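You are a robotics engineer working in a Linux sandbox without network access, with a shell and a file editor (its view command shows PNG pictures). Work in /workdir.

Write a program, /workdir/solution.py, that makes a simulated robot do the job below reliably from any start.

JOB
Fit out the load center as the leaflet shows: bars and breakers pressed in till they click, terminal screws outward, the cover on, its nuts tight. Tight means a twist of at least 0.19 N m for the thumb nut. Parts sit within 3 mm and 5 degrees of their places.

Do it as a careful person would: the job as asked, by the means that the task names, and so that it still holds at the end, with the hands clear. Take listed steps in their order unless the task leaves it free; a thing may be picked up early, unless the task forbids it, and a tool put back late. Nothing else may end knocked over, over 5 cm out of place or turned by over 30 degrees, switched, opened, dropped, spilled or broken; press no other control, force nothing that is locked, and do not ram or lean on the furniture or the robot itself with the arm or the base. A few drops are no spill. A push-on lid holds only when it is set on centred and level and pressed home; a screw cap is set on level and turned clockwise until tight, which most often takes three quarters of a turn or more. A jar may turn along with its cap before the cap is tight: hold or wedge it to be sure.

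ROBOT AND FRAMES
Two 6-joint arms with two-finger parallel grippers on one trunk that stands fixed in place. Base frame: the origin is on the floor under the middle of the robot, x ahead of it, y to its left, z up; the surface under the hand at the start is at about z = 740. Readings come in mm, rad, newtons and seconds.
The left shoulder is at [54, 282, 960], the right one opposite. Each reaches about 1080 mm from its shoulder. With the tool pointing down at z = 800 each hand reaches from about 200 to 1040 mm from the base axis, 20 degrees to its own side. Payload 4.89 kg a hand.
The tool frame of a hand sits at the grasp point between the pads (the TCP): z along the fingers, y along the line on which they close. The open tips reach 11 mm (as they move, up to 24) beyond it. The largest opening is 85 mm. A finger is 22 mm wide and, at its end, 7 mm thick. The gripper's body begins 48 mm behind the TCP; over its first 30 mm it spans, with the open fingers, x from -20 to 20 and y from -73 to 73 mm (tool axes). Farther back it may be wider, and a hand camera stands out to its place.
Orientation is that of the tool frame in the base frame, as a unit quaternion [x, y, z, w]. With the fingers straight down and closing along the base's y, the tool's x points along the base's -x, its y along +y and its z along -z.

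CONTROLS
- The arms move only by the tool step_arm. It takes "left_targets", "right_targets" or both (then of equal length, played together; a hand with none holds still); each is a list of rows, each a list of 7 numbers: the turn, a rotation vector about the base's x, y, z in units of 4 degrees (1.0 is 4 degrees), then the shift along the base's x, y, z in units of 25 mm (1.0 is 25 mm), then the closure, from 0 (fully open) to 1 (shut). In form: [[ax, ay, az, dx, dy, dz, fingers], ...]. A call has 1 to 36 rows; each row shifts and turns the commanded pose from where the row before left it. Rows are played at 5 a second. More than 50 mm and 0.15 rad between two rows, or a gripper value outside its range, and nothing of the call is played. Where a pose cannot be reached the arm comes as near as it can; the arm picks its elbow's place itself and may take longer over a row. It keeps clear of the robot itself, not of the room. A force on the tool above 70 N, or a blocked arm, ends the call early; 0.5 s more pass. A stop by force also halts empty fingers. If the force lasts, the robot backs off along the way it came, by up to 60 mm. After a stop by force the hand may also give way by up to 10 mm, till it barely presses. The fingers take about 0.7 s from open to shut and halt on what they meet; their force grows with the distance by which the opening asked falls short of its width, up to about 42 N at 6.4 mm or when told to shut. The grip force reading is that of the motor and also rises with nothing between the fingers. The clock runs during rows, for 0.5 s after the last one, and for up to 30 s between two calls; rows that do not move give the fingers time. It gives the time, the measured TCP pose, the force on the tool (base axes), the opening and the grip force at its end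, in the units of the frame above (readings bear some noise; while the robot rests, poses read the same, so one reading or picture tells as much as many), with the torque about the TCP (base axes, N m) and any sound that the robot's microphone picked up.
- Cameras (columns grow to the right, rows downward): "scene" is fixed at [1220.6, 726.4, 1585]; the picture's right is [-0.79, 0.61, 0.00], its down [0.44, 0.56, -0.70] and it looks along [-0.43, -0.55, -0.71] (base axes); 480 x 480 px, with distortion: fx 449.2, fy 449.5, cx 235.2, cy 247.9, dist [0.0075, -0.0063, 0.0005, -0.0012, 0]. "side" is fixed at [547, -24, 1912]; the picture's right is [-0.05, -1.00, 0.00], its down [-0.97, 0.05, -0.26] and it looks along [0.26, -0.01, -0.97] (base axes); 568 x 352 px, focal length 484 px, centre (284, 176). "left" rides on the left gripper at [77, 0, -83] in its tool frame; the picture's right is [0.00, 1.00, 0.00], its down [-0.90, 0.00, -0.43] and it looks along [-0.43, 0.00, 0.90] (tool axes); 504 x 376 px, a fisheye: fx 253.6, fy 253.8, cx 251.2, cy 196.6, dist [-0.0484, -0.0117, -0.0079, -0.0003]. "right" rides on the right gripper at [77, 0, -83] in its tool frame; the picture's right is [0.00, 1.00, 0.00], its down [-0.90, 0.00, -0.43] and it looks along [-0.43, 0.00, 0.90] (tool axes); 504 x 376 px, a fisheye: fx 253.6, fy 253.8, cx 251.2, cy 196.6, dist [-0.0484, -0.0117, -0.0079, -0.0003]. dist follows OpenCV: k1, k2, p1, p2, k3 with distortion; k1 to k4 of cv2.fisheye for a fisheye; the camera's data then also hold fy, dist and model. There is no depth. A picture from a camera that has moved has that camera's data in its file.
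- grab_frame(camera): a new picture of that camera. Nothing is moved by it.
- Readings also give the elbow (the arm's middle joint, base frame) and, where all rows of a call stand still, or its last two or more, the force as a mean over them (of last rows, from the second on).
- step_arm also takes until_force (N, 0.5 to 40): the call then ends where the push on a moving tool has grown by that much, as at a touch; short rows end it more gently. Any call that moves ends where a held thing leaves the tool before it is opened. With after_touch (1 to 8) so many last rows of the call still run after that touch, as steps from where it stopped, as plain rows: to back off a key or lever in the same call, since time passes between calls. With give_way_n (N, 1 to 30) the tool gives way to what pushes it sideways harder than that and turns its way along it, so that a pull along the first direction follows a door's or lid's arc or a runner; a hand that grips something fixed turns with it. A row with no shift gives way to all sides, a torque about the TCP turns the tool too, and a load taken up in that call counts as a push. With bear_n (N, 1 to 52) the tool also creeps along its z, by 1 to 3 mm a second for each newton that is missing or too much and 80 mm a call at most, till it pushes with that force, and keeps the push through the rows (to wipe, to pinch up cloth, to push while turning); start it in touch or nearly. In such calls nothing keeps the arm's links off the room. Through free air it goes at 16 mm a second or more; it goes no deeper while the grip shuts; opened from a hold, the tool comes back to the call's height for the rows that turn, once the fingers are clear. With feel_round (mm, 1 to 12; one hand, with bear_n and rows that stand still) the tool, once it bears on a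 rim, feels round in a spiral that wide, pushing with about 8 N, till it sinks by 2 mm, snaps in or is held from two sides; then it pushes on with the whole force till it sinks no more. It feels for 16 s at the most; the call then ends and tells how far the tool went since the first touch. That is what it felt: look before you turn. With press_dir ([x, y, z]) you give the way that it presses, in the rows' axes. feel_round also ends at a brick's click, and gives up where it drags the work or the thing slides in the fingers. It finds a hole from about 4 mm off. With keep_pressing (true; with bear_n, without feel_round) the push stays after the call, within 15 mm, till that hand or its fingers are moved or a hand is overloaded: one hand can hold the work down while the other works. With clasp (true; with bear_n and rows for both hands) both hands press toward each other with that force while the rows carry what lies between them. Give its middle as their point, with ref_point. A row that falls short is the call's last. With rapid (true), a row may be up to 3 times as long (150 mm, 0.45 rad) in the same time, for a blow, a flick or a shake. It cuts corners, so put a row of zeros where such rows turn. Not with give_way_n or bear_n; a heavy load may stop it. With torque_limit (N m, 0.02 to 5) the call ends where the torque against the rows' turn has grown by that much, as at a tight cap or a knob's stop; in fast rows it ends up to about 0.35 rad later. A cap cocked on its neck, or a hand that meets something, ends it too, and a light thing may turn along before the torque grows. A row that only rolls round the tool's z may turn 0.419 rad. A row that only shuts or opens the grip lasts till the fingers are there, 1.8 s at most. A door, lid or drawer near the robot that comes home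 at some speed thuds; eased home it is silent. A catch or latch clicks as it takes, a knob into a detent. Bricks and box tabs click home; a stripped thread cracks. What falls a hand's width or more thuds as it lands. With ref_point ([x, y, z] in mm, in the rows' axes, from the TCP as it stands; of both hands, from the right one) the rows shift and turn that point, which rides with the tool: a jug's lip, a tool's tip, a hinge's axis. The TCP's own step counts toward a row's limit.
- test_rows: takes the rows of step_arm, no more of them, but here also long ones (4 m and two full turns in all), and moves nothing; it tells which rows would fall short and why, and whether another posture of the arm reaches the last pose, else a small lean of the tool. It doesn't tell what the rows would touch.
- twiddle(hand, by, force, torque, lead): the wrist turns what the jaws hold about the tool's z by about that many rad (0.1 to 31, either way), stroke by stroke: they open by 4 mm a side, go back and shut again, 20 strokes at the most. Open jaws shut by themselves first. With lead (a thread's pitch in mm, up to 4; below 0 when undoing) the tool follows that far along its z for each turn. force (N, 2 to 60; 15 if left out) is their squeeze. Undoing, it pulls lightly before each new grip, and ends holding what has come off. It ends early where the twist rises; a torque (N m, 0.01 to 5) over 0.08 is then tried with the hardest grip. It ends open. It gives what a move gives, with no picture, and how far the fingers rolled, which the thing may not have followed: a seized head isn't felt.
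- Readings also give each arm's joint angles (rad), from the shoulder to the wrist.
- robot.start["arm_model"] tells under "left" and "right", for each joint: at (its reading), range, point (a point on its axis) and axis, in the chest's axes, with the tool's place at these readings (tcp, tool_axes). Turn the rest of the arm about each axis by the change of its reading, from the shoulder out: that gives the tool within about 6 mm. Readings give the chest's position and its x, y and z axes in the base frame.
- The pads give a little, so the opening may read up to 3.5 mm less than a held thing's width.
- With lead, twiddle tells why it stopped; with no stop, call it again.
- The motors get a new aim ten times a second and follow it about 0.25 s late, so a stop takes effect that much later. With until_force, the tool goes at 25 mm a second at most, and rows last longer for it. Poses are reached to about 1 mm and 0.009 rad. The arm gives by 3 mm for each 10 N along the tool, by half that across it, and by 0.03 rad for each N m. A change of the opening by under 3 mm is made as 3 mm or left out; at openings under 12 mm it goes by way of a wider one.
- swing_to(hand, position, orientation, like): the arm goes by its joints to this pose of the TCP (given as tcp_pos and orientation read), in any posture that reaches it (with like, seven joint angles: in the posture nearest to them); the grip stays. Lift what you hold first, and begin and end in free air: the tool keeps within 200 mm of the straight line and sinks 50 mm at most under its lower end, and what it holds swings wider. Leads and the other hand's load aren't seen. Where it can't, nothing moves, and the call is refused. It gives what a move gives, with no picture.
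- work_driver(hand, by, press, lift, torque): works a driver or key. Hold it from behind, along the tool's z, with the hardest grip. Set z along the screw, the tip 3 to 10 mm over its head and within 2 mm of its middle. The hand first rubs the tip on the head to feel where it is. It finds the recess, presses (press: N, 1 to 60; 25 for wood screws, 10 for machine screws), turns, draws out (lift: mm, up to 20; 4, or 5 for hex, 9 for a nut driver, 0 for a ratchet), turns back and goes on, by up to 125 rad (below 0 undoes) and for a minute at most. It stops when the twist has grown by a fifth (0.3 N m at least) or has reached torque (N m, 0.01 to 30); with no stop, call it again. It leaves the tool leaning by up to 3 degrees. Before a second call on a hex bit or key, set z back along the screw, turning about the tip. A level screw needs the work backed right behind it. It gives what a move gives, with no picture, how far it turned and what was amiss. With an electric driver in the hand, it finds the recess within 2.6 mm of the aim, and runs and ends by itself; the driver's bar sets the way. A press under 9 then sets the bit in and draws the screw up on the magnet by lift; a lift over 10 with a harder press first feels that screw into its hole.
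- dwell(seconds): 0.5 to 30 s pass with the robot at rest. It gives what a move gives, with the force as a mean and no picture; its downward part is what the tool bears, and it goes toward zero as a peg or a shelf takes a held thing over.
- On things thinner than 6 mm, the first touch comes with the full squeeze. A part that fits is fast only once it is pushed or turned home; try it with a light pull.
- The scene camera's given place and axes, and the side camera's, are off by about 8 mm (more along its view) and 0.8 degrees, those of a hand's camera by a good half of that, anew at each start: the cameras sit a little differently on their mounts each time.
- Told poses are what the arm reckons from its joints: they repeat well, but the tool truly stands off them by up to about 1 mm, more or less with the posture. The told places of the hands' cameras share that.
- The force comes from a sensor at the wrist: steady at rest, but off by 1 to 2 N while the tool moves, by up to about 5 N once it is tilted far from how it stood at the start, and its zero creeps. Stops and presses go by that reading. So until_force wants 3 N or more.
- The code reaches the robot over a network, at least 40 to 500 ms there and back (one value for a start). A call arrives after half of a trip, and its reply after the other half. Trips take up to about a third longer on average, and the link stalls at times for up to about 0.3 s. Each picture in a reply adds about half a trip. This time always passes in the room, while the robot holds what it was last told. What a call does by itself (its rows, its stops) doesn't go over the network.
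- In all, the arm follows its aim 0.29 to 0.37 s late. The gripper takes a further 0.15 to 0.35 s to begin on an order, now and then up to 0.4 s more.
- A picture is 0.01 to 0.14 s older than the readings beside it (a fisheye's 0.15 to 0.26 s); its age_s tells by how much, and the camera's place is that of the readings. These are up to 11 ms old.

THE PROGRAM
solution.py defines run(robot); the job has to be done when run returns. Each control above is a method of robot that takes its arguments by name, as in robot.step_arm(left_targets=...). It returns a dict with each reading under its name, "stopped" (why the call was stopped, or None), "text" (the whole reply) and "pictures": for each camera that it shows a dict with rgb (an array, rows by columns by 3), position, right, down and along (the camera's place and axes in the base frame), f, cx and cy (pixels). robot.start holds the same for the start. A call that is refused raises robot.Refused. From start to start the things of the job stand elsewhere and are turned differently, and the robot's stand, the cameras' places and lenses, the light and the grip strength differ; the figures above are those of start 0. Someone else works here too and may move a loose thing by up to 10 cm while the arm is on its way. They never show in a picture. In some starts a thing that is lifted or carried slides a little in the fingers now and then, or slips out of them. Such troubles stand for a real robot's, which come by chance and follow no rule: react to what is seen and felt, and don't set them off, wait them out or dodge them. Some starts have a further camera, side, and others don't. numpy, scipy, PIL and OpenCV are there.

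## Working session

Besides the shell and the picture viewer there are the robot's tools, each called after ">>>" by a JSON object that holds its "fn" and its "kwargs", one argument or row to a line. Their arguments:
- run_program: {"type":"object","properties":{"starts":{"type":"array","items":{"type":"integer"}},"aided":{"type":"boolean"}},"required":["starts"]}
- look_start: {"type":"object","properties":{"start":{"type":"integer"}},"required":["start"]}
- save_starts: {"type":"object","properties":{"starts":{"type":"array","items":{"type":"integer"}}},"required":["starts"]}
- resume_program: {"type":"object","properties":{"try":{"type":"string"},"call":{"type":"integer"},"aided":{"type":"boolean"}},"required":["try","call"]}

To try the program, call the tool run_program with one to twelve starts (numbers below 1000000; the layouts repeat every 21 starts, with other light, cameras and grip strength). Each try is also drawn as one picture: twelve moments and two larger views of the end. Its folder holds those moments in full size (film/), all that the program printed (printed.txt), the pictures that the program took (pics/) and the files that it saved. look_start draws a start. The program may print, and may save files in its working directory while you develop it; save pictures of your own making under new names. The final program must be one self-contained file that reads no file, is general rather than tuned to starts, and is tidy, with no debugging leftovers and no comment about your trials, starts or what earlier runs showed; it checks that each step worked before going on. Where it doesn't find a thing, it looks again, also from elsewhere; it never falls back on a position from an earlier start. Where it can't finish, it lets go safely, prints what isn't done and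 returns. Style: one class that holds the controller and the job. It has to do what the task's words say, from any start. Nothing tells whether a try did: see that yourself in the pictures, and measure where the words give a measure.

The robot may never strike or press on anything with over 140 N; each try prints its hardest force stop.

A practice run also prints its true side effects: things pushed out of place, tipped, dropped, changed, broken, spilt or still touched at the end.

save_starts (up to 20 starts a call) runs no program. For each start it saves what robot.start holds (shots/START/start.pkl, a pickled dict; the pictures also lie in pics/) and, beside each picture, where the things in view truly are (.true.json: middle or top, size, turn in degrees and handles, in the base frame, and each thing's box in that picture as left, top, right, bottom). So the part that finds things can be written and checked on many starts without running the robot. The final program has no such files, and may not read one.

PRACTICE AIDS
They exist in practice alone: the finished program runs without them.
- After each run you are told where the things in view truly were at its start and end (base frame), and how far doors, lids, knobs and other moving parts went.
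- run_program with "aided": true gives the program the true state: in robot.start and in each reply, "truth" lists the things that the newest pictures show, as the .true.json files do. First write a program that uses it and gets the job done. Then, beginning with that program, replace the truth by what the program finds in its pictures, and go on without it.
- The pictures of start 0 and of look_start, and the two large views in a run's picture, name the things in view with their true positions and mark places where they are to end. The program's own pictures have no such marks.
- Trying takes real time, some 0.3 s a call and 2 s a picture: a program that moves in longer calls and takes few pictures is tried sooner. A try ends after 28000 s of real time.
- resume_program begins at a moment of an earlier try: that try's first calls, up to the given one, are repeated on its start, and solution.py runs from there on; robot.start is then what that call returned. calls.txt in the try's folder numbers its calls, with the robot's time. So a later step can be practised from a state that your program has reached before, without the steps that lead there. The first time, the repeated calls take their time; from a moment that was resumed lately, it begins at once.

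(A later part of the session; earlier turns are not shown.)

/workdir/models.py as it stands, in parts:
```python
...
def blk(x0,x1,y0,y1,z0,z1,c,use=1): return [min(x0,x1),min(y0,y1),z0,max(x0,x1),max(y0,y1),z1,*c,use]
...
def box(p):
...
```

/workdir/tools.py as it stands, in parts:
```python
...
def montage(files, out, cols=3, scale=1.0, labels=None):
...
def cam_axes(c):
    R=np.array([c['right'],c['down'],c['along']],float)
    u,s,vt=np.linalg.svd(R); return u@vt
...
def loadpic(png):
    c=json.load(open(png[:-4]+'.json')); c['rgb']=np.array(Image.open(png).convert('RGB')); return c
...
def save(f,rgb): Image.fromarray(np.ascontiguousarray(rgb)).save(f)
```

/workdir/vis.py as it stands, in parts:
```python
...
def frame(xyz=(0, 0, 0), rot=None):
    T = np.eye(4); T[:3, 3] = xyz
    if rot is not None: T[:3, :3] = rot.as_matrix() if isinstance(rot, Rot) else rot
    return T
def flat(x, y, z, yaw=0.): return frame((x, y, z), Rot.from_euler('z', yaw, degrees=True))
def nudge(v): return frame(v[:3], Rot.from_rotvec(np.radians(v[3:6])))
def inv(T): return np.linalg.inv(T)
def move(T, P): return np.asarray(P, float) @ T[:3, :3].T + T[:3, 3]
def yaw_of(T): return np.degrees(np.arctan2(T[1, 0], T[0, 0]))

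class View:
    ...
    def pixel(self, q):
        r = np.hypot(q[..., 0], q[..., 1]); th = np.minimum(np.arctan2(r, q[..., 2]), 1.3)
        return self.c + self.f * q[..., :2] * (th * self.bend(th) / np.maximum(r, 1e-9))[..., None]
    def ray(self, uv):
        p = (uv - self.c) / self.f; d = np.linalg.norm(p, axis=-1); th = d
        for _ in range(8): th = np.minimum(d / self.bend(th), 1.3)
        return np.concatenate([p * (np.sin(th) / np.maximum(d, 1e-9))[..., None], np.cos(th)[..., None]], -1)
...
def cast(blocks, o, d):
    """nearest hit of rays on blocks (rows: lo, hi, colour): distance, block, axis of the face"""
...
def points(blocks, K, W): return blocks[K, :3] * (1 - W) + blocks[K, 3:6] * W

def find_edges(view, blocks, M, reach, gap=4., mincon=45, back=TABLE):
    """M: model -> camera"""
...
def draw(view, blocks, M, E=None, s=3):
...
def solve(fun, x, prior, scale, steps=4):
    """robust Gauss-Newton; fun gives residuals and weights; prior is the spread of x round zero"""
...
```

>>> {"fn": "run_program", "kwargs": {
  "starts": [0]
}}

```text
start 0: the program ran to its end; ended at 211 s after 149 calls; force stops 0; side effects: none; picture: runs/004_start0/film.png
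truly, at the start (base frame, mm): panel cover middle [749.0, 410.0, 759.0], turned -95.0 degrees; double breaker middle [959.0, -221.0, 773.0], turned -74.0 degrees; branch breaker middle [837.0, -295.0, 773.0], turned -81.0 degrees; branch breaker middle [642.0, -258.0, 773.0], turned -87.0 degrees; branch breaker middle [842.0, -422.0, 773.0], turned -73.0 degrees; branch breaker middle [679.0, -182.0, 773.0], turned -116.0 degrees; branch breaker middle [728.0, -360.0, 773.0], turned -118.0 degrees; branch breaker middle [825.0, -223.0, 773.0], turned -97.0 degrees; double breaker middle [949.0, -399.0, 773.0], turned -92.0 degrees; branch breaker middle [630.0, -303.0, 773.0], turned -91.0 degrees; branch breaker middle [855.0, -356.0, 773.0], turned -81.0 degrees; main breaker middle [970.0, -306.0, 773.0], turned -105.0 degrees; neutral bar middle [949.0, 227.0, 750.0], turned 21.0 degrees; ground bar middle [920.0, 419.0, 750.0], turned 25.0 degrees; thumb nut middle [1004.0, 136.0, 747.0], turned -85.0 degrees; thumb nut middle [1076.0, 228.0, 747.0], turned -71.0 degrees
truly, at the end (base frame, mm): panel cover middle [749.0, 410.0, 759.0], turned -95.0 degrees; double breaker middle [959.0, -221.0, 773.0], turned -74.0 degrees; branch breaker middle [837.0, -295.0, 773.0], turned -81.0 degrees; branch breaker middle [642.0, -258.0, 773.0], turned -87.0 degrees; branch breaker middle [842.0, -422.0, 773.0], turned -73.0 degrees; branch breaker middle [679.0, -182.0, 773.0], turned -116.0 degrees; branch breaker middle [728.0, -360.0, 773.0], turned -118.0 degrees; branch breaker middle [825.0, -223.0, 773.0], turned -97.0 degrees; double breaker middle [949.0, -399.0, 773.0], turned -92.0 degrees; branch breaker middle [630.0, -303.0, 773.0], turned -91.0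 degrees; branch breaker middle [855.0, -356.0, 773.0], turned -81.0 degrees; main breaker middle [970.0, -306.0, 773.0], turned -105.0 degrees; neutral bar middle [949.0, 227.0, 750.0], turned 21.0 degrees; ground bar middle [920.0, 419.0, 750.0], turned 25.0 degrees; thumb nut middle [1004.0, 136.0, 747.0], turned -85.0 degrees; thumb nut middle [1076.0, 228.0, 747.0], turned -71.0 degrees
eft [930, 260, 850] 90 0 0 [930.1, 259.7, 849.4] [0.708, -0.706, -0.001, -0.001]
shot cov left [940, 260, 850] 0 0 0 [939.6, 259.8, 849.9] [0.001, 1.0, 0.002, -0.002]
t187.3 left [560.2, 50.5, 799.6] [-0.   -0.23  0.23] F [-0.2, -0.1, 0.6] M [0.04, -0.03, 0.03] op 85.1 0.0 None []
t188.3 left [560.3, 50.7, 800.1] [-0.46  0.    0.23] F [0.0, -0.1, 0.3] M [0.04, -0.01, 0.04] op 85.1 0.1 None []
t189.3 left [559.7, 49.8, 800.3] [ 0.23  0.12 -0.34] F [0.1, 0.1, 0.2] M [-0.02, 0.0, 0.02] op 85.1 0.1 None []
t190.4 left [559.8, 49.5, 800.2] [-0.   -0.23  0.23] F [0.0, -0.1, -0.1] M [0.01, 0.0, 0.03] op 85.1 0.0 None []
t191.3 left [560.0, 49.3, 800.0] [-0.   -0.23  0.11] F [0.1, -0.2, 0.0] M [0.02, 0.02, 0.03] op 85.1 0.1 None []
t192.3 left [560.0, 49.3, 800.1] [-0.   -0.23  0.11] F [0.1, -0.2, 0.2] M [0.02, 0.02, 0.03] op 85.1 0.1 None []
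t193.3 left [560.0, 49.3, 800.1] [-0.   -0.23  0.11] F [0.1, 0.0, 0.2] M [0.0, 0.01, 0.03] op 85.1 0.0 None []
t194.2 left [560.5, 50.1, 800.0] [-0.   -0.23  0.11] F [0.2, 0.0, 0.3] M [0.0, 0.03, 0.04] op 85.1 0.1 None []
t195.2 left [560.5, 50.2, 800.0] [-0.   -0.23  0.11] F [0.3, 0.1, 0.2] M [-0.01, 0.04, 0.04] op 85.1 0.0 None []
t197.2 left [560.7, 49.7, 780.5] [-0.   -0.23  0.11] F [0.4, -0.1, 0.7] M [0.02, 0.07, 0.03] op 42.8 0.1 None []
t200.4 left [560.5, 49.6, 762.5] [0.   0.57 0.11] F [-0.2, -0.1, 1.4] M [-0.01, 0.0, 0.04] op 42.8 0.0 stopped in row 11 (left hand): the force on the tool changed by as much as was asked; the commanded pose now lies on the row's line, as far along as the tool got ["stopped in row 11 (left hand): the force on the tool changed by as much as was asked; the commanded pose now lies on the row's line, as far along as the tool got"]
t201.3 left [559.8, 50.6, 790.1] [ 0.   -0.23 -0.34] F [0.5, 0.3, 0.0] M [-0.01, 0.07, 0.01] op 42.8 0.1 None []
t203.7 left [560.1, 49.7, 780.1] [-0.   -0.23  0.11] F [0.0, -0.1, 0.6] M [0.03, -0.01, 0.04] op 0.0 33.5 None []
t206.7 left [560.1, 49.7, 764.2] [-0.   -0.11  0.11] F [0.2, 0.1, 1.0] M [-0.01, 0.04, 0.03] op 0.0 34.1 stopped in row 11 (left hand): the force on the tool changed by as much as was asked; the commanded pose now lies on the row's line, as far along as the tool got ["stopped in row 11 (left hand): the force on the tool changed by as much as was asked; the commanded pose now lies on the row's line, as far along as the tool got"]
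t207.7 left [559.5, 50.3, 789.9] [-0.11  0.34  0.11] F [0.0, -0.1, -0.1] M [0.02, 0.01, 0.03] op 0.0 33.9 None []
```

```bash
cd /workdir && grep -v '^shot' runs/004_start0/printed.txt | cut -c1-130 | head -18; ls runs/004_start0/pics | grep png | sed 's/.png//' | tr '\n' ' '; python3 - <<'EOF'
import re,glob,json,numpy as np
from scipy.spatial.transform import Rotation as Rot
from tools import *
np.set_printoptions(precision=2,suppress=True)
fs=sorted(glob.glob('runs/004_start0/pics/*.png'))[4:]
L=[l for l in open('runs/004_start0/printed.txt') if l.startswith('shot')]
for h in ('right','left'):
    ff=[f for f in fs if h in f]; ll=[l for l in L if h in l]; O=[];A=[]
    for f,l in zip(ff,ll):
        m=re.findall(r'\[[^\]]*\]',l); p=np.array(eval(m[1])); R=Rot.from_quat(eval(m[2])); c=loadpic(f)
        Rc=cam_axes(c); O.append(Rc@(p-c['position'])); A.append((R.inv()*Rot.from_matrix(Rc.T)).as_euler('zyx',degrees=True))
    print(h,np.mean(O,0),np.std(O,0),np.mean(A,0),np.std(A,0))
EOF
```

```text
t85.6 right [559.7, -49.9, 800.4] [ 0.   -0.11 -0.23] F [0.0, -0.1, 0.0] M [0.01, -0.01, 0.0] op 85.1 0.0 None []
t86.6 right [559.8, -49.9, 800.6] [ 0.11 -0.23  0.34] F [0.0, 0.0, 0.0] M [0.01, 0.0, 0.0] op 85.1 0.1 None []
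t87.7 right [560.9, -50.7, 799.6] [ 0.34  0.23 -0.23] F [-0.4, 0.0, 0.2] M [0.0, -0.06, 0.01] op 85.1 0.0 None []
t88.6 right [560.0, -50.0, 799.6] [-0.46  0.12  0.23] F [-0.3, 0.1, 0.0] M [0.01, -0.05, 0.0] op 85.1 0.1 None []
t89.6 right [559.9, -50.0, 799.6] [-0.34  0.23  0.34] F [0.0, 0.0, -0.3] M [0.01, -0.01, 0.0] op 85.1 0.0 None []
t90.6 right [559.9, -50.0, 799.6] [-0.34  0.23  0.34] F [0.0, -0.1, -0.2] M [0.02, 0.0, 0.01] op 85.1 0.1 None []
t91.6 right [559.9, -50.0, 799.6] [-0.34  0.23  0.34] F [-0.3, -0.1, -0.4] M [0.02, -0.04, 0.0] op 85.1 0.0 None []
t92.6 right [559.9, -50.0, 799.6] [-0.34  0.23  0.34] F [-0.2, -0.3, -0.2] M [0.05, -0.03, 0.0] op 85.1 0.1 None []
t93.6 right [559.9, -50.0, 799.6] [-0.34  0.23  0.34] F [-0.1, 0.0, -0.2] M [0.0, 0.0, 0.01] op 85.1 0.1 None []
t95.6 right [561.0, -50.0, 780.6] [ 0.12 -0.23 -0.23] F [-0.2, -0.1, 0.2] M [0.01, -0.04, 0.02] op 43.1 0.1 None []
t98.8 right [560.0, -49.8, 762.0] [ 0.   -0.11 -0.34] F [-0.3, 0.4, 0.8] M [-0.06, -0.02, 0.0] op 43.1 0.0 stopped in row 12 (righ
t99.8 right [559.7, -50.0, 790.6] [ 0.11 -0.23  0.23] F [-0.4, 0.1, -0.8] M [-0.03, -0.06, -0.02] op 43.1 0.1 None []
t101.5 right [559.8, -50.1, 779.4] [-0.34  0.23 -0.23] F [-0.3, -0.5, -0.1] M [0.06, -0.05, -0.01] op 0.0 33.5 None []
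t104.4 right [560.0, -49.7, 764.0] [-0.   -0.11  0.23] F [-0.2, 0.0, 0.8] M [0.02, 0.0, -0.01] op 0.0 33.4 stopped in row 10 (righ
t105.4 right [560.0, -49.9, 790.6] [ 0.   -0.11 -0.23] F [-0.3, 0.0, -0.5] M [0.0, -0.04, 0.01] op 0.0 33.9 None []
t187.3 left [560.2, 50.5, 799.6] [-0.   -0.23  0.23] F [-0.2, -0.1, 0.6] M [0.04, -0.03, 0.03] op 85.1 0.0 None []
t188.3 left [560.3, 50.7, 800.1] [-0.46  0.    0.23] F [0.0, -0.1, 0.3] M [0.04, -0.01, 0.04] op 85.1 0.1 None []
t189.3 left [559.7, 49.8, 800.3] [ 0.23  0.12 -0.34] F [0.1, 0.1, 0.2] M [-0.02, 0.0, 0.02] op 85.1 0.1 None []
000_left 000_right 000_scene 000_side 005_right 007_right 009_right 012_right 014_right 017_right 019_right 022_right 024_right 026_right 029_right 031_right 033_right 036_right 038_right 042_right 045_right 047_right 050_right 052_right 054_right 057_right 059_right 062_right 064_right 066_right 081_right 083_right 088_right 096_left 098_left 101_left 103_left 105_left 108_left 110_left 112_left 115_left 117_left 119_left 121_left 124_left 126_left 128_left 132_left 134_left 136_left 139_left 141_left 143_left 146_left 148_left 150_left 153_left 166_left 168_left 173_left right [ -0.41  33.93 107.54] [0.6  0.71 0.43] [ 89.96 -25.49  -0.01] [0.09 0.07 0.08]
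left [  0.15  34.02 106.98] [0.44 0.4  0.34] [ 89.96 -25.5   -0.02] [0.06 0.04 0.06]
```

```bash
cd /workdir && python3 - <<'EOF'
import re,glob,json,numpy as np
from scipy.spatial.transform import Rotation as Rot
from tools import *
np.set_printoptions(precision=2,suppress=True)
fs=sorted(glob.glob('runs/004_start0/pics/*.png'))[4:]
L=[l for l in open('runs/004_start0/printed.txt') if l.startswith('shot')]
Rm=Rot.from_euler('zyx',[90,-25.5,0],degrees=True)
for h in ('right','left'):
    ff=[f for f in fs if h in f]; ll=[l for l in L if h in l]
    for f,l in list(zip(ff,ll))[::2]:
        m=re.findall(r'\[[^\]]*\]',l); p=np.array(eval(m[1])); c=loadpic(f)
        R=Rot.from_matrix(cam_axes(c).T)*Rm.inv()
        d=c['position']-p-R.apply([77,0,-82.5])
        print(h,p,l.split(']')[1].split('[')[0],'base',d,'tool',R.inv().apply(d))
EOF
```

```text
right [799.6 -30.5 959.7]  0 0 0  base [-0.14  1.13 -0.25] tool [0.14 1.13 0.25]
right [ 850.4 -128.9  864.6]  0 0 0  base [ 0.1   1.32 -0.01] tool [-0.1   1.32 -0.  ]
right [810.4 -61.  879.7]  90 0 0  base [-0.28  1.06  0.29] tool [-1.06  0.29 -0.29]
right [ 760.6 -100.4  900.9]  135 0 0  base [-0.71  1.08 -0.09] tool [-1.27 -0.27  0.09]
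right [799.4  59.8 899.9]  0 15 0  base [-0.24  1.23  0.05] tool [ 0.22  1.23 -0.1 ]
right [809.7 -59.7 880.2]  -90 0 0  base [ 0.65  0.43 -0.03] tool [0.43 0.65 0.03]
right [759.3 -99.4 900.5]  -135 0 0  base [-0.09  0.48  0.06] tool [ 0.28 -0.41 -0.06]
right [ 820.4 -100.4  869.5]  0 25 0  base [-0.31  1.15 -0.09] tool [ 0.32  1.15 -0.05]
right [ 639.9 -279.8  860.4]  90 0 0  base [-0.32  1.1  -0.02] tool [-1.1   0.32  0.02]
right [ 639.7 -280.2  859.4]  -90 0 0  base [-0.18  0.8   0.09] tool [ 0.8  -0.18 -0.09]
right [ 829.5 -258.9  859.5]  -90 0 0  base [-0.17  0.65  0.21] tool [ 0.65 -0.17 -0.21]
right [ 940.3 -310.2  850.9]  0 0 0  base [-0.04  1.05 -0.47] tool [0.04 1.05 0.47]
right [ 839.6 -389.9  850.1]  90 0 0  base [-0.39  1.27 -0.33] tool [-1.27  0.4   0.33]
left [800.2  29.7 960.6]  0 0 0  base [-0.08 -0.5  -1.18] tool [ 0.08 -0.5   1.18]
left [849.3 129.6 865.1]  0 0 0  base [ 0.72  0.31 -0.78] tool [-0.72  0.31  0.78]
left [809.6  59.6 880.3]  90 0 0  base [ 0.46  0.14 -0.38] tool [-0.14 -0.46  0.38]
left [760.5  99.6 899.8]  135 0 0  base [ 0.27 -0.3  -0.34] tool [0.4  0.02 0.34]
left [799.2 -60.6 899.4]  0 15 0  base [ 0.61 -0.07 -0.59] tool [-0.44 -0.07  0.73]
left [810.5  59.8 880.2]  -90 0 0  base [ 0.45 -0.85 -0.93] tool [-0.85  0.44  0.93]
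left [759.3  99.  900.5]  -135 0 0  base [ 0.38 -0.65 -0.59] tool [-0.18  0.73  0.59]
left [820.  100.7 869.7]  0 25 0  base [ 0.59 -0.62  0.01] tool [-0.54 -0.62  0.24]
left [749.2 409.4 900.1]  90 0 0  base [ 0.7  -0.37 -0.53] tool [ 0.36 -0.7   0.53]
left [749.7 410.  829.8]  0 0 0  base [ 0.45 -0.6  -0.56] tool [-0.45 -0.59  0.56]
left [920.3 419.4 799.4]  -70 0 0  base [ 0.41 -0.51 -0.05] tool [-0.62  0.21  0.05]
left [919.2 419.4 799.9]  110 0 0  base [ 0.34 -0.05 -0.61] tool [ 0.16 -0.3   0.61]
left [939.6 259.8 849.9]  0 0 0  base [ 0.75 -0.31 -0.73] tool [-0.75 -0.32  0.73]
```

```bash
cd /workdir && python3 - <<'EOF'
from tools import *
from vis import *
d='runs/004_start0/pics/'
MOUNT=frame((77,0,-82.5),Rot.from_euler('zyx',[90,-25.5,0],degrees=True))
def tip(w): return 11+np.sqrt(57.5**2-(w/2-5.7)**2)-44
ims=[]
for n,w in (('081_right',85),('083_right',43),('088_right',0),('166_left',85),('168_left',43),('173_left',0)):
    v=View(loadpic(d+n+'.png')); v.rgb=255*(v.rgb/255)**0.55
    b=np.array([[-11,min(s*w/2,s*(w/2+7)),tip(w)-37.5,11,max(s*w/2,s*(w/2+7)),tip(w),30,30,30,1] for s in (1,-1)])
    ims.append(draw(v,b,inv(MOUNT),None,2)[:380,60:-60,::-1])
montage([ims[i] for i in (0,3,1,4,2,5)],'tmp/m1.png',2)
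EOF
```

```text
(no output)
```

View /workdir/tmp/m1.png

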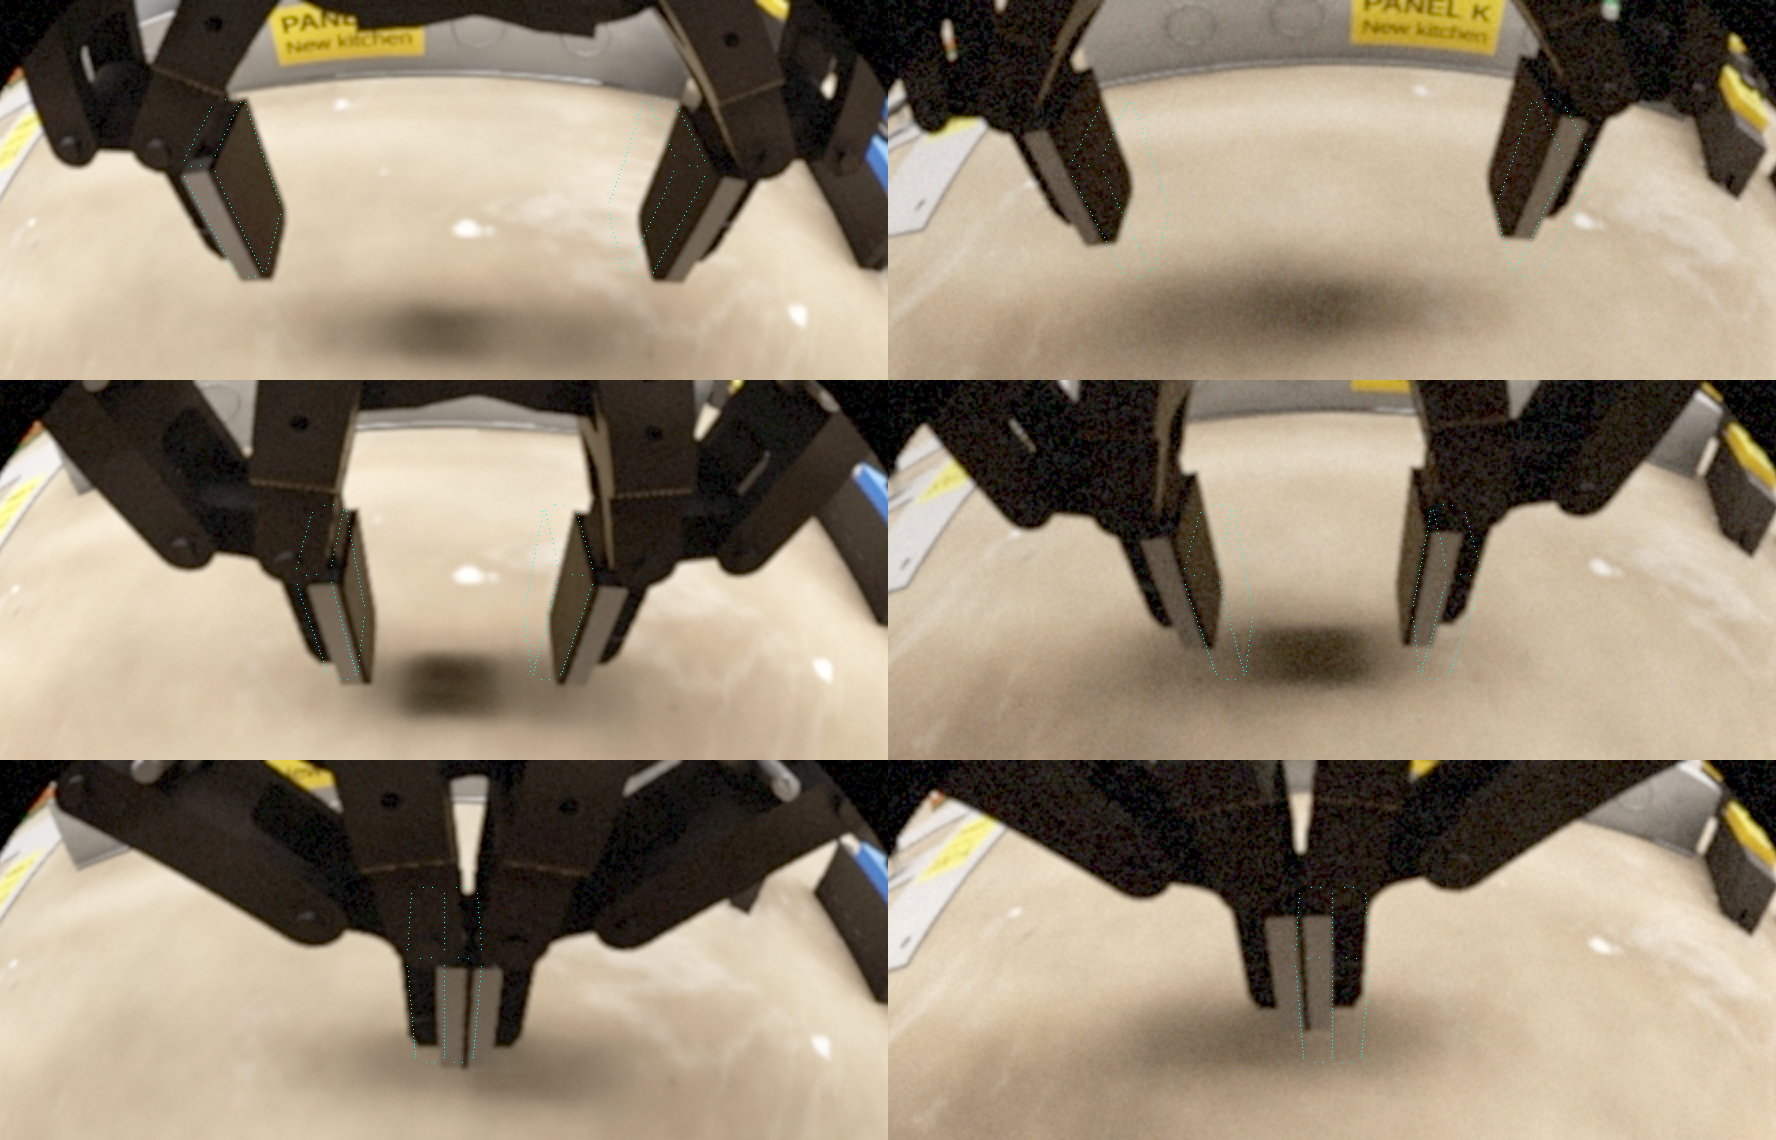

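```bash
cd /workdir && cat >> vis.py <<'EOF'

MOUNT = frame((77, 0, -82.5), Rot.from_euler('zyx', [90, -25.5, 0], degrees=True))
def tip(w): return np.sqrt(57.5 ** 2 - (w / 2 - 5.7) ** 2) - 33
def fingers(w, dw=0, dz=0, hx=11):
    B = []; z = tip(w) + dz; a = w / 2 + dw
    def add(x, y0, y1, z0, z1, use):
        for s in (1, -1): B.append([-x, min(s * y0, s * y1), z0, x, max(s * y0, s * y1), z1, 50, 45, 45, use])
    add(hx, a, a + 6.5, z - 37.5, z, 1)
    add(9, a + 6.5, a + 14, z - 38, z - 5, 0)
    add(15, a + 1, a + 32, z - 62, z - 36, 0)
    add(20, a + 1, 73, -90, z - 55, 0)
    B.append([-37, -37, -120, 37, 37, -58, 50, 45, 45, 0])
    return np.array(B, float)
def free_mask(v, w, D=np.eye(4)):
    u, r = np.meshgrid(np.arange(0, 504, 3.), np.arange(0, 376, 3.)); C = MOUNT @ D
    t = cast(fingers(w), C[:3, 3], v.ray(np.stack([u, r], -1).reshape(-1, 2)) @ C[:3, :3].T)[0]
    m = cv2.dilate(np.isfinite(t).reshape(u.shape).astype(np.uint8), np.ones((5, 5), np.uint8))
    return np.kron(m, np.ones((3, 3), np.uint8))[:376, :504] == 0
EOF
cat > fitbox.py <<'EOF'
from tools import *
from vis import *
import models
np.set_printoptions(precision=2,suppress=True,linewidth=160)
d='runs/004_start0/pics/'
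def L(n): 
    f=glob.glob(d+'%03d_*.png'%n)[0]; v=View(loadpic(f)); v.h=0 if 'right' in f else 1; return v
F=[(L(n),w) for n,w in ((81,85.1),(83,43.1),(166,85.1),(168,42.8))]
xc=np.zeros(12)
for reach in (24,16,8,4,2,2):
    Es=[find_edges(v,fingers(w),inv(MOUNT@nudge(xc[6*v.h:6*v.h+6])),reach,2) for v,w in F]
    def fun(x): return np.concatenate([((v.pixel(move(inv(MOUNT@nudge(x[6*v.h:6*v.h+6])),E['P']))-E['uv'])*E['n']).sum(1) for (v,w),E in zip(F,Es)]),np.concatenate([E['w'] for E in Es])
    xc,H=solve(fun,xc,[5,5,5,.3,.3,.3]*2,reach/2); r,w=fun(xc); print(len(r),np.median(abs(r)).round(2),xc)
V=[L(n) for n in (5,7,9,12,14,17,19,22,24,26,29,31,33,36,38,96,98,101,103,105,108,110,112,115,117,119,121,124,126,128)]
for v in V: v.free=free_mask(v,85,nudge(xc[6*v.h:6*v.h+6]))
p=dict(models.BOX0); p.update(bz=60.5,by=170,py=83,pz=12.9,sx1=24.4,sy=78.8,sz=13.3,rx0=80.5,rz=19,ry=83,dz=27.7,dy=80,wy=-106,gy=-142,hx=55,hw=10.9,hz=34,post=33,my=122,mx=43.5,mw=31,mz=20,mf=12.9,pitch=26.3,stx0=7,stx1=24,stz=24.5,mst=-24)
T0=flat(811,1,740,0)
x=np.r_[np.zeros(4),xc,np.zeros(3),np.zeros(3)]
def Ms(x): 
    T=T0@nudge([x[0],x[1],x[2],0,0,x[3]]); D=[nudge(x[4:10]),nudge(x[10:16])]
    return [inv(frame(x[16:19]*(v.h-.5))@v.told@D[v.h])@T for v in V]+[inv(MOUNT@D[v.h]) for v,w in F]
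pr=[30,30,0.01,5]+[6,6,6,.5,.5,.5]*2+[1,1,1]+[1,1,.5]
free=[]; VV=V+[v for v,w in F]
for it,reach in enumerate([8,5,4,4,3,3,2,2,2]):
    if it==2:
        free=[k for k in p if k not in ('wall','fz','stw','dx','sx0')]; x=np.r_[x,np.zeros(len(free))]; pr=pr+[3]*len(free)
    def B(x): return [models.box({k:v+(x[22+free.index(k)] if k in free else 0) for k,v in p.items()})]*len(V)+[fingers(w,x[19],x[20],11+x[21]) for v,w in F]
    Es=[find_edges(v,b,M,reach,6 if i<len(V) else 1) for i,(v,M,b) in enumerate(zip(VV,Ms(x),B(x)))]
    def fun(x):
        return np.concatenate([((v.pixel(move(M,points(b,E['K'],E['W'])))-E['uv'])*E['n']).sum(1) for v,M,E,b in zip(VV,Ms(x),Es,B(x))]),np.concatenate([E['w'] for E in Es])
    x,Hs=solve(fun,x,pr,reach/2,2)
    r,w=fun(x); print(it,len(r),np.median(np.abs(r[w>.3])).round(3),x[:22])
sd=np.sqrt(np.diag(np.linalg.inv(Hs))); print(sd[:22])
print(', '.join('%s=%.2f'%(k,p[k]+x[22+i]) for i,k in enumerate(free)))
bs=B(x)
for i,(v,M,E,b) in enumerate(zip(V,Ms(x),Es,bs)):
    if i%2: continue
    C=inv(M)
    def f1(y): return ((v.pixel(move(inv(frame(y)@C),points(b,E['K'],E['W'])))-E['uv'])*E['n']).sum(1),E['w']
    y,_=solve(f1,np.zeros(3),[5]*3,1); print(v.h,v.told[:3,3],y,np.median(abs(f1(y)[0])).round(2))
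pickle.dump((x,p,free),open('tmp/fit.pkl','wb'))
save('tmp/m1.png',np.vstack([draw(V[i],bs[i],Ms(x)[i],Es[i])[200:950] for i in (11,17)]))
EOF
time python3 fitbox.py
```

```text
240 0.58 [ 3.76  4.92  7.57  0.76  0.31 -0.11 -4.34 -4.73 12.68 -0.67 -0.53  0.45]
240 0.46 [ 3.99  4.65  7.73  0.49  0.23 -0.05 -5.55 -4.09 11.1   0.27 -0.06  0.33]
240 0.32 [ 4.16  4.57  7.67  0.25  0.19  0.05 -5.61 -4.04 11.01  0.12 -0.04  0.3 ]
240 0.22 [ 4.24  4.57  7.62  0.11  0.17  0.09 -5.66 -3.97 10.96  0.01 -0.03  0.26]
240 0.19 [ 4.25  4.51  7.68 -0.01  0.16  0.09 -5.72 -3.96 11.02 -0.05 -0.01  0.23]
240 0.18 [ 4.24  4.51  7.69 -0.02  0.16  0.09 -5.72 -3.97 11.02 -0.06 -0.01  0.23]
0 15717 1.126 [ 4.02 -0.6  -0.    0.19  3.73  4.28  7.11  0.26  0.35 -0.06 -5.54 -5.05 10.42 -0.3  -0.09  0.29 -0.2   1.61 -0.36  0.06 -0.43 -0.78]
1 15736 1.095 [ 5.65 -0.66 -0.    0.47  3.61  4.49  6.74  0.38  0.4  -0.08 -5.72 -4.97 10.02 -0.31 -0.06  0.25 -0.48  1.81 -0.11  0.14 -0.53 -0.67]
2 15746 0.558 [ 8.02 -0.64 -0.    0.23  3.72  4.21  6.14  0.23  0.37 -0.06 -5.72 -4.97  9.12 -0.39 -0.04  0.24 -0.64  1.56 -0.22  0.3  -0.82 -0.59]
3 15661 0.518 [ 8.97 -0.7  -0.    0.08  3.85  4.28  6.29  0.25  0.33 -0.02 -5.54 -5.15  9.24 -0.44 -0.12  0.32 -1.11  1.62 -0.24  0.3  -0.68 -0.56]
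4 14343 0.456 [ 9.05 -0.73  0.    0.06  3.85  4.27  6.48  0.28  0.33 -0.01 -5.46 -5.27  9.44 -0.45 -0.13  0.35 -1.22  1.68 -0.26  0.33 -0.31 -0.45]
5 15905 0.419 [ 9.04 -0.73  0.    0.05  3.85  4.25  6.35  0.26  0.33 -0.01 -5.45 -5.26  9.42 -0.45 -0.14  0.36 -1.23  1.7  -0.12  0.36 -0.29 -0.41]
6 16578 0.369 [ 8.99 -0.74  0.    0.05  3.86  4.31  6.28  0.25  0.33 -0.01 -5.41 -5.32  9.56 -0.46 -0.15  0.36 -1.23  1.69  0.11  0.36 -0.2  -0.37]
7 16908 0.367 [ 8.97 -0.75  0.    0.04  3.86  4.28  6.33  0.25  0.33 -0.   -5.39 -5.31  9.59 -0.46 -0.15  0.37 -1.22  1.7   0.08  0.35 -0.19 -0.38]
8 16930 0.37 [ 8.97 -0.75  0.    0.04  3.86  4.3   6.3   0.25  0.33 -0.   -5.4  -5.31  9.62 -0.45 -0.15  0.37 -1.22  1.71  0.19  0.35 -0.19 -0.38]
[0.02 0.03 0.01 0.02 0.06 0.12 0.12 0.02 0.02 0.01 0.06 0.11 0.12 0.02 0.02 0.01 0.04 0.05 0.17 0.04 0.19 0.09]
bx=115.03, by=170.03, bz=61.17, px=85.44, py=82.72, pz=13.44, sx1=24.44, sy=78.49, sz=13.72, rx0=80.23, rx1=85.44, rz=19.36, ry=83.17, dz=17.87, dy=79.85, wy=-106.05, gy=-142.41, hx=54.76, hw=11.10, hz=34.45, hc=0.04, post=33.34, my=122.18, mc=0.25, mx=43.60, mw=31.48, mz=17.41, mf=12.78, pitch=26.22, stx0=7.37, stx1=24.89, stz=24.78, mst=-27.91, py0=0.05
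0 [ 722.3  -29.6 1041.8] [ 0.16  0.14 -0.02] 0.36
0 [ 773.4 -127.1  947. ] [ 0.01 -0.41 -0.33] 0.31
0 [ 809.9 -136.6  962.8] [-0.17  0.05 -0.39] 0.38
0 [ 813.7 -153.8  983.7] [ 0.01  0.14 -0.01] 0.3
0 [703.3  60.6 959.5] [ 0.03 -0.4  -0.34] 0.37
0 [810.6  17.7 962.7] [-1.12  0.47 -0.65] 0.55
0 [812.7 -44.5 983.7] [ 0.19  0.05 -0.56] 0.26
0 [715.5 -99.4 911.8] [ 0.23 -0.06  0.04] 0.44
1 [753.9  59.7 961.6] [-0.11  0.1   0.16] 0.45
1 [746.7  75.4 961. ] [-0.05  0.34  0.19] 0.4
1 [739.2 -16.4 952. ] [ 0.48 -0.58  0.89] 0.42
1 [736.2 -54.1 982.2] [0.07 0.4  0.06] 0.38
1 [746.6  55.3 961.9] [-0.19 -0.71 -0.31] 0.48
1 [869.9 186.6 951.6] [ 0.16  0.02 -0.12] 0.44
1 [810.6 140.3 950. ] [-0.04  0.07  0.17] 0.49
real	0m11.652s
user	0m13.328s
sys	0m0.284s
```

View /workdir/tmp/m1.png

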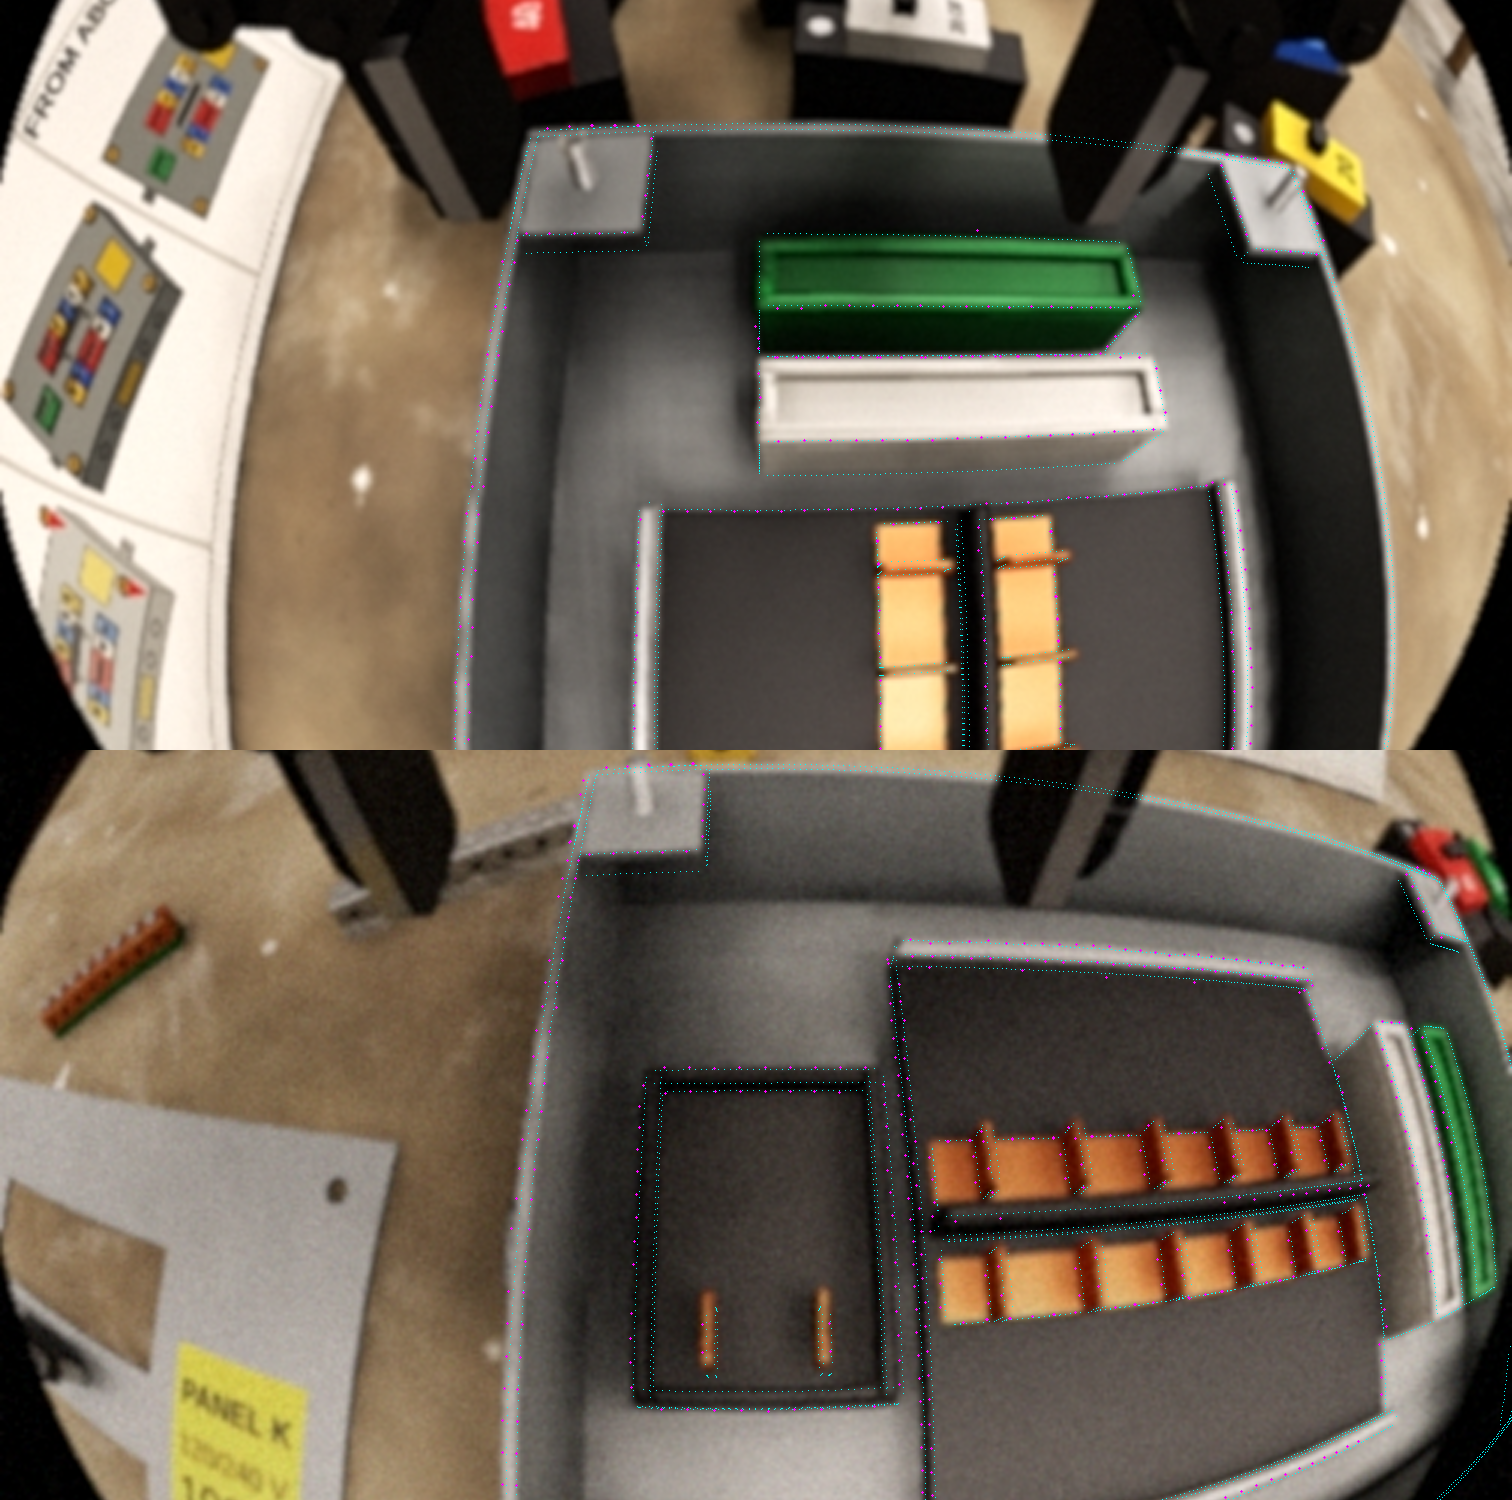

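```bash
cd /workdir
cat >> models.py <<'EOF'
BLUE=(40,100,210); YELLOW=(235,200,40); RED=(215,35,35)
BRK0=dict(l=38,w=12.7,h=46,f0=-22,f1=22,fw=12.7,fh=56,t0=1,t1=10,tw=4.5,th=66)
def breaker(p,col,dw=0):
    g=type('G',(),p)
    return np.array([blk(-g.l,g.l,-g.w-dw,g.w+dw,0,g.h,(50,47,47)),blk(g.f0,g.f1,-g.fw-dw,g.fw+dw,g.h,g.fh,col),blk(g.t0,g.t1,-g.tw-dw,g.tw+dw,g.fh,g.th,BLACK)],float)
BAR0=dict(l=50,w=6,f=6,h=19)
def bar(p,col,foot):
    g=type('G',(),p)
    return np.array([blk(-g.l,g.l,-g.w,g.w,0,g.f,foot),blk(-g.l,g.l,-g.w,g.w,g.f,g.h,col)],float)
COV0=dict(x=115,y=170,t=2,w0=19,w1=65,wy=80,mx=23,my0=95,my1=149,hy=50,hw=6,h0=26,h1=38,l0=-158,l1=-100,lx=38)
def cover(p):
    g=type('G',(),p); c=(205,203,203); B=[]
    for s in (1,-1):
        B+=[blk(s*g.w1,s*g.x,-g.y,g.y,0,g.t,c),blk(s*g.mx,s*g.w1,g.my0,g.my1,0,g.t,c)]
    B+=[blk(-g.w0,g.w0,-g.wy,g.wy,0,g.t,c),blk(-g.w1,g.w1,-g.y,-g.wy,0,g.t,c),blk(-g.w1,g.w1,g.wy,g.my0,0,g.t,c),blk(-g.w1,g.w1,g.my1,g.y,0,g.t,c)]
    B+=[blk(-g.hw,g.hw,-g.hy,g.hy,g.h0,g.h1,BLACK),blk(-g.lx,g.lx,g.l0,g.l1,g.t,g.t+.05,(235,215,70))]
    return np.array(B,float)
EOF
cat > fitparts.py <<'EOF'
from tools import *
from vis import *
import models as m
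np.set_printoptions(precision=2,suppress=True,linewidth=160)
d='runs/004_start0/pics/'
X=pickle.load(open('tmp/fit.pkl','rb'))[0]
def L(n): 
    f=glob.glob(d+'%03d_*.png'%n)[0]; v=View(loadpic(f)); v.h=0 if 'right' in f else 1
    D=nudge(X[4+6*v.h:10+6*v.h]); v.pose=frame(X[16:19]*(v.h-.5))@v.told@D; v.free=free_mask(v,85,D); return v
def fit(p,fn,T0,ns,gap=2,mincon=45,show=0):
    V=[L(n) for n in ns]; keys=list(p); x=np.zeros(3+len(keys))
    Tx=lambda x:T0@flat(x[0],x[1],0,x[2]); B=lambda x:fn({k:p[k]+x[3+i] for i,k in enumerate(keys)})
    for it,reach in enumerate([5,4,3,3,2,2]):
        Es=[find_edges(v,B(x),inv(v.pose)@Tx(x),reach,gap,mincon) for v in V]
        def fun(x):
            b=B(x); return np.concatenate([((v.pixel(move(inv(v.pose)@Tx(x),points(b,E['K'],E['W'])))-E['uv'])*E['n']).sum(1) for v,E in zip(V,Es) if E]),np.concatenate([E['w'] for E in Es if E])
        x,H=solve(fun,x,[3,3,3]+[2]*len(keys),reach/2,2)
    T=Tx(x); print(T[:2,3],round(yaw_of(T),2),np.median(abs(fun(x)[0])).round(2),', '.join('%s=%.2f'%(k,p[k]+x[3+i]) for i,k in enumerate(keys)))
    v=V[show]; im=draw(v,B(x),inv(v.pose)@T,Es[show]); c=((np.array([503,375])-v.pixel(move(inv(v.pose),T[:3,3]+[0,0,15])))*3).astype(int)
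    return im,np.pad(im,((250,250),(250,250),(0,0)))[c[1]:c[1]+500,c[0]:c[0]+500]
if __name__=='__main__':
    ims=[]
    ims.append(fit(m.BRK0,lambda p:m.breaker(p,m.BLUE),flat(728,-360,740,-28),[42,45,47,50,52,54,64,66],show=4)[1])
    ims.append(fit(m.BRK0,lambda p:m.breaker(p,m.YELLOW),flat(679,-182,740,-26),[42,45,47,50,9,7],show=2)[1])
    ims.append(fit(m.BRK0,lambda p:m.breaker(p,m.BLUE),flat(630,-303,740,-1),[42,45,47,50,52],show=1)[1])
    ims.append(fit(m.BRK0,lambda p:m.breaker(p,m.GREEN,13.1),flat(970,-306,740,-15),[57,59,62,54],show=1)[1])
    ims.append(fit(m.BAR0,lambda p:m.bar(p,m.COPPER,m.GREEN),flat(920,419,740,115),[143,146,148,150],show=1)[1])
    ims.append(fit(m.BAR0,lambda p:m.bar(p,(200,200,200),m.WHITE),flat(949,227,740,111),[150,153,101,121],mincon=30,show=1)[1])
    a=fit(m.COV0,m.cover,flat(749,410,740,-5),[132,134,136,139,141],4)[0]
    montage([i[...,::-1] for i in ims],'tmp/m1.png',3); save('tmp/m2.png',a[100:1000])
EOF
python3 fitparts.py
```

```text
[ 728.17 -360.2 ] -28.3 0.3 l=37.20, w=12.28, h=44.64, f0=-22.06, f1=21.69, fw=12.44, fh=56.65, t0=1.68, t1=7.88, tw=4.96, th=65.39
[ 679.69 -181.53] -26.21 0.25 l=37.70, w=11.98, h=45.53, f0=-22.20, f1=21.90, fw=12.71, fh=57.10, t0=1.57, t1=8.48, tw=4.68, th=65.24
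[ 630.45 -302.29] -1.28 0.32 l=37.71, w=12.17, h=45.14, f0=-22.09, f1=21.89, fw=12.51, fh=57.24, t0=1.47, t1=8.67, tw=4.92, th=65.22
[ 969.63 -305.27] -14.49 0.31 l=37.71, w=12.41, h=44.99, f0=-21.95, f1=22.09, fw=12.49, fh=57.09, t0=1.90, t1=8.85, tw=5.01, th=64.78
[920.35 420.48] 115.36 0.49 l=49.59, w=6.18, f=6.54, h=18.89
[949.66 227.45] 110.52 0.33 l=50.32, w=5.94, f=9.25, h=18.94
[748.77 410.65] -5.04 0.2 x=114.95, y=169.98, t=2.68, w0=17.45, w1=64.78, wy=79.81, mx=24.12, my0=94.95, my1=149.00, hy=50.44, hw=5.55, h0=26.88, h1=35.49, l0=-154.87, l1=-95.56, lx=34.71
```

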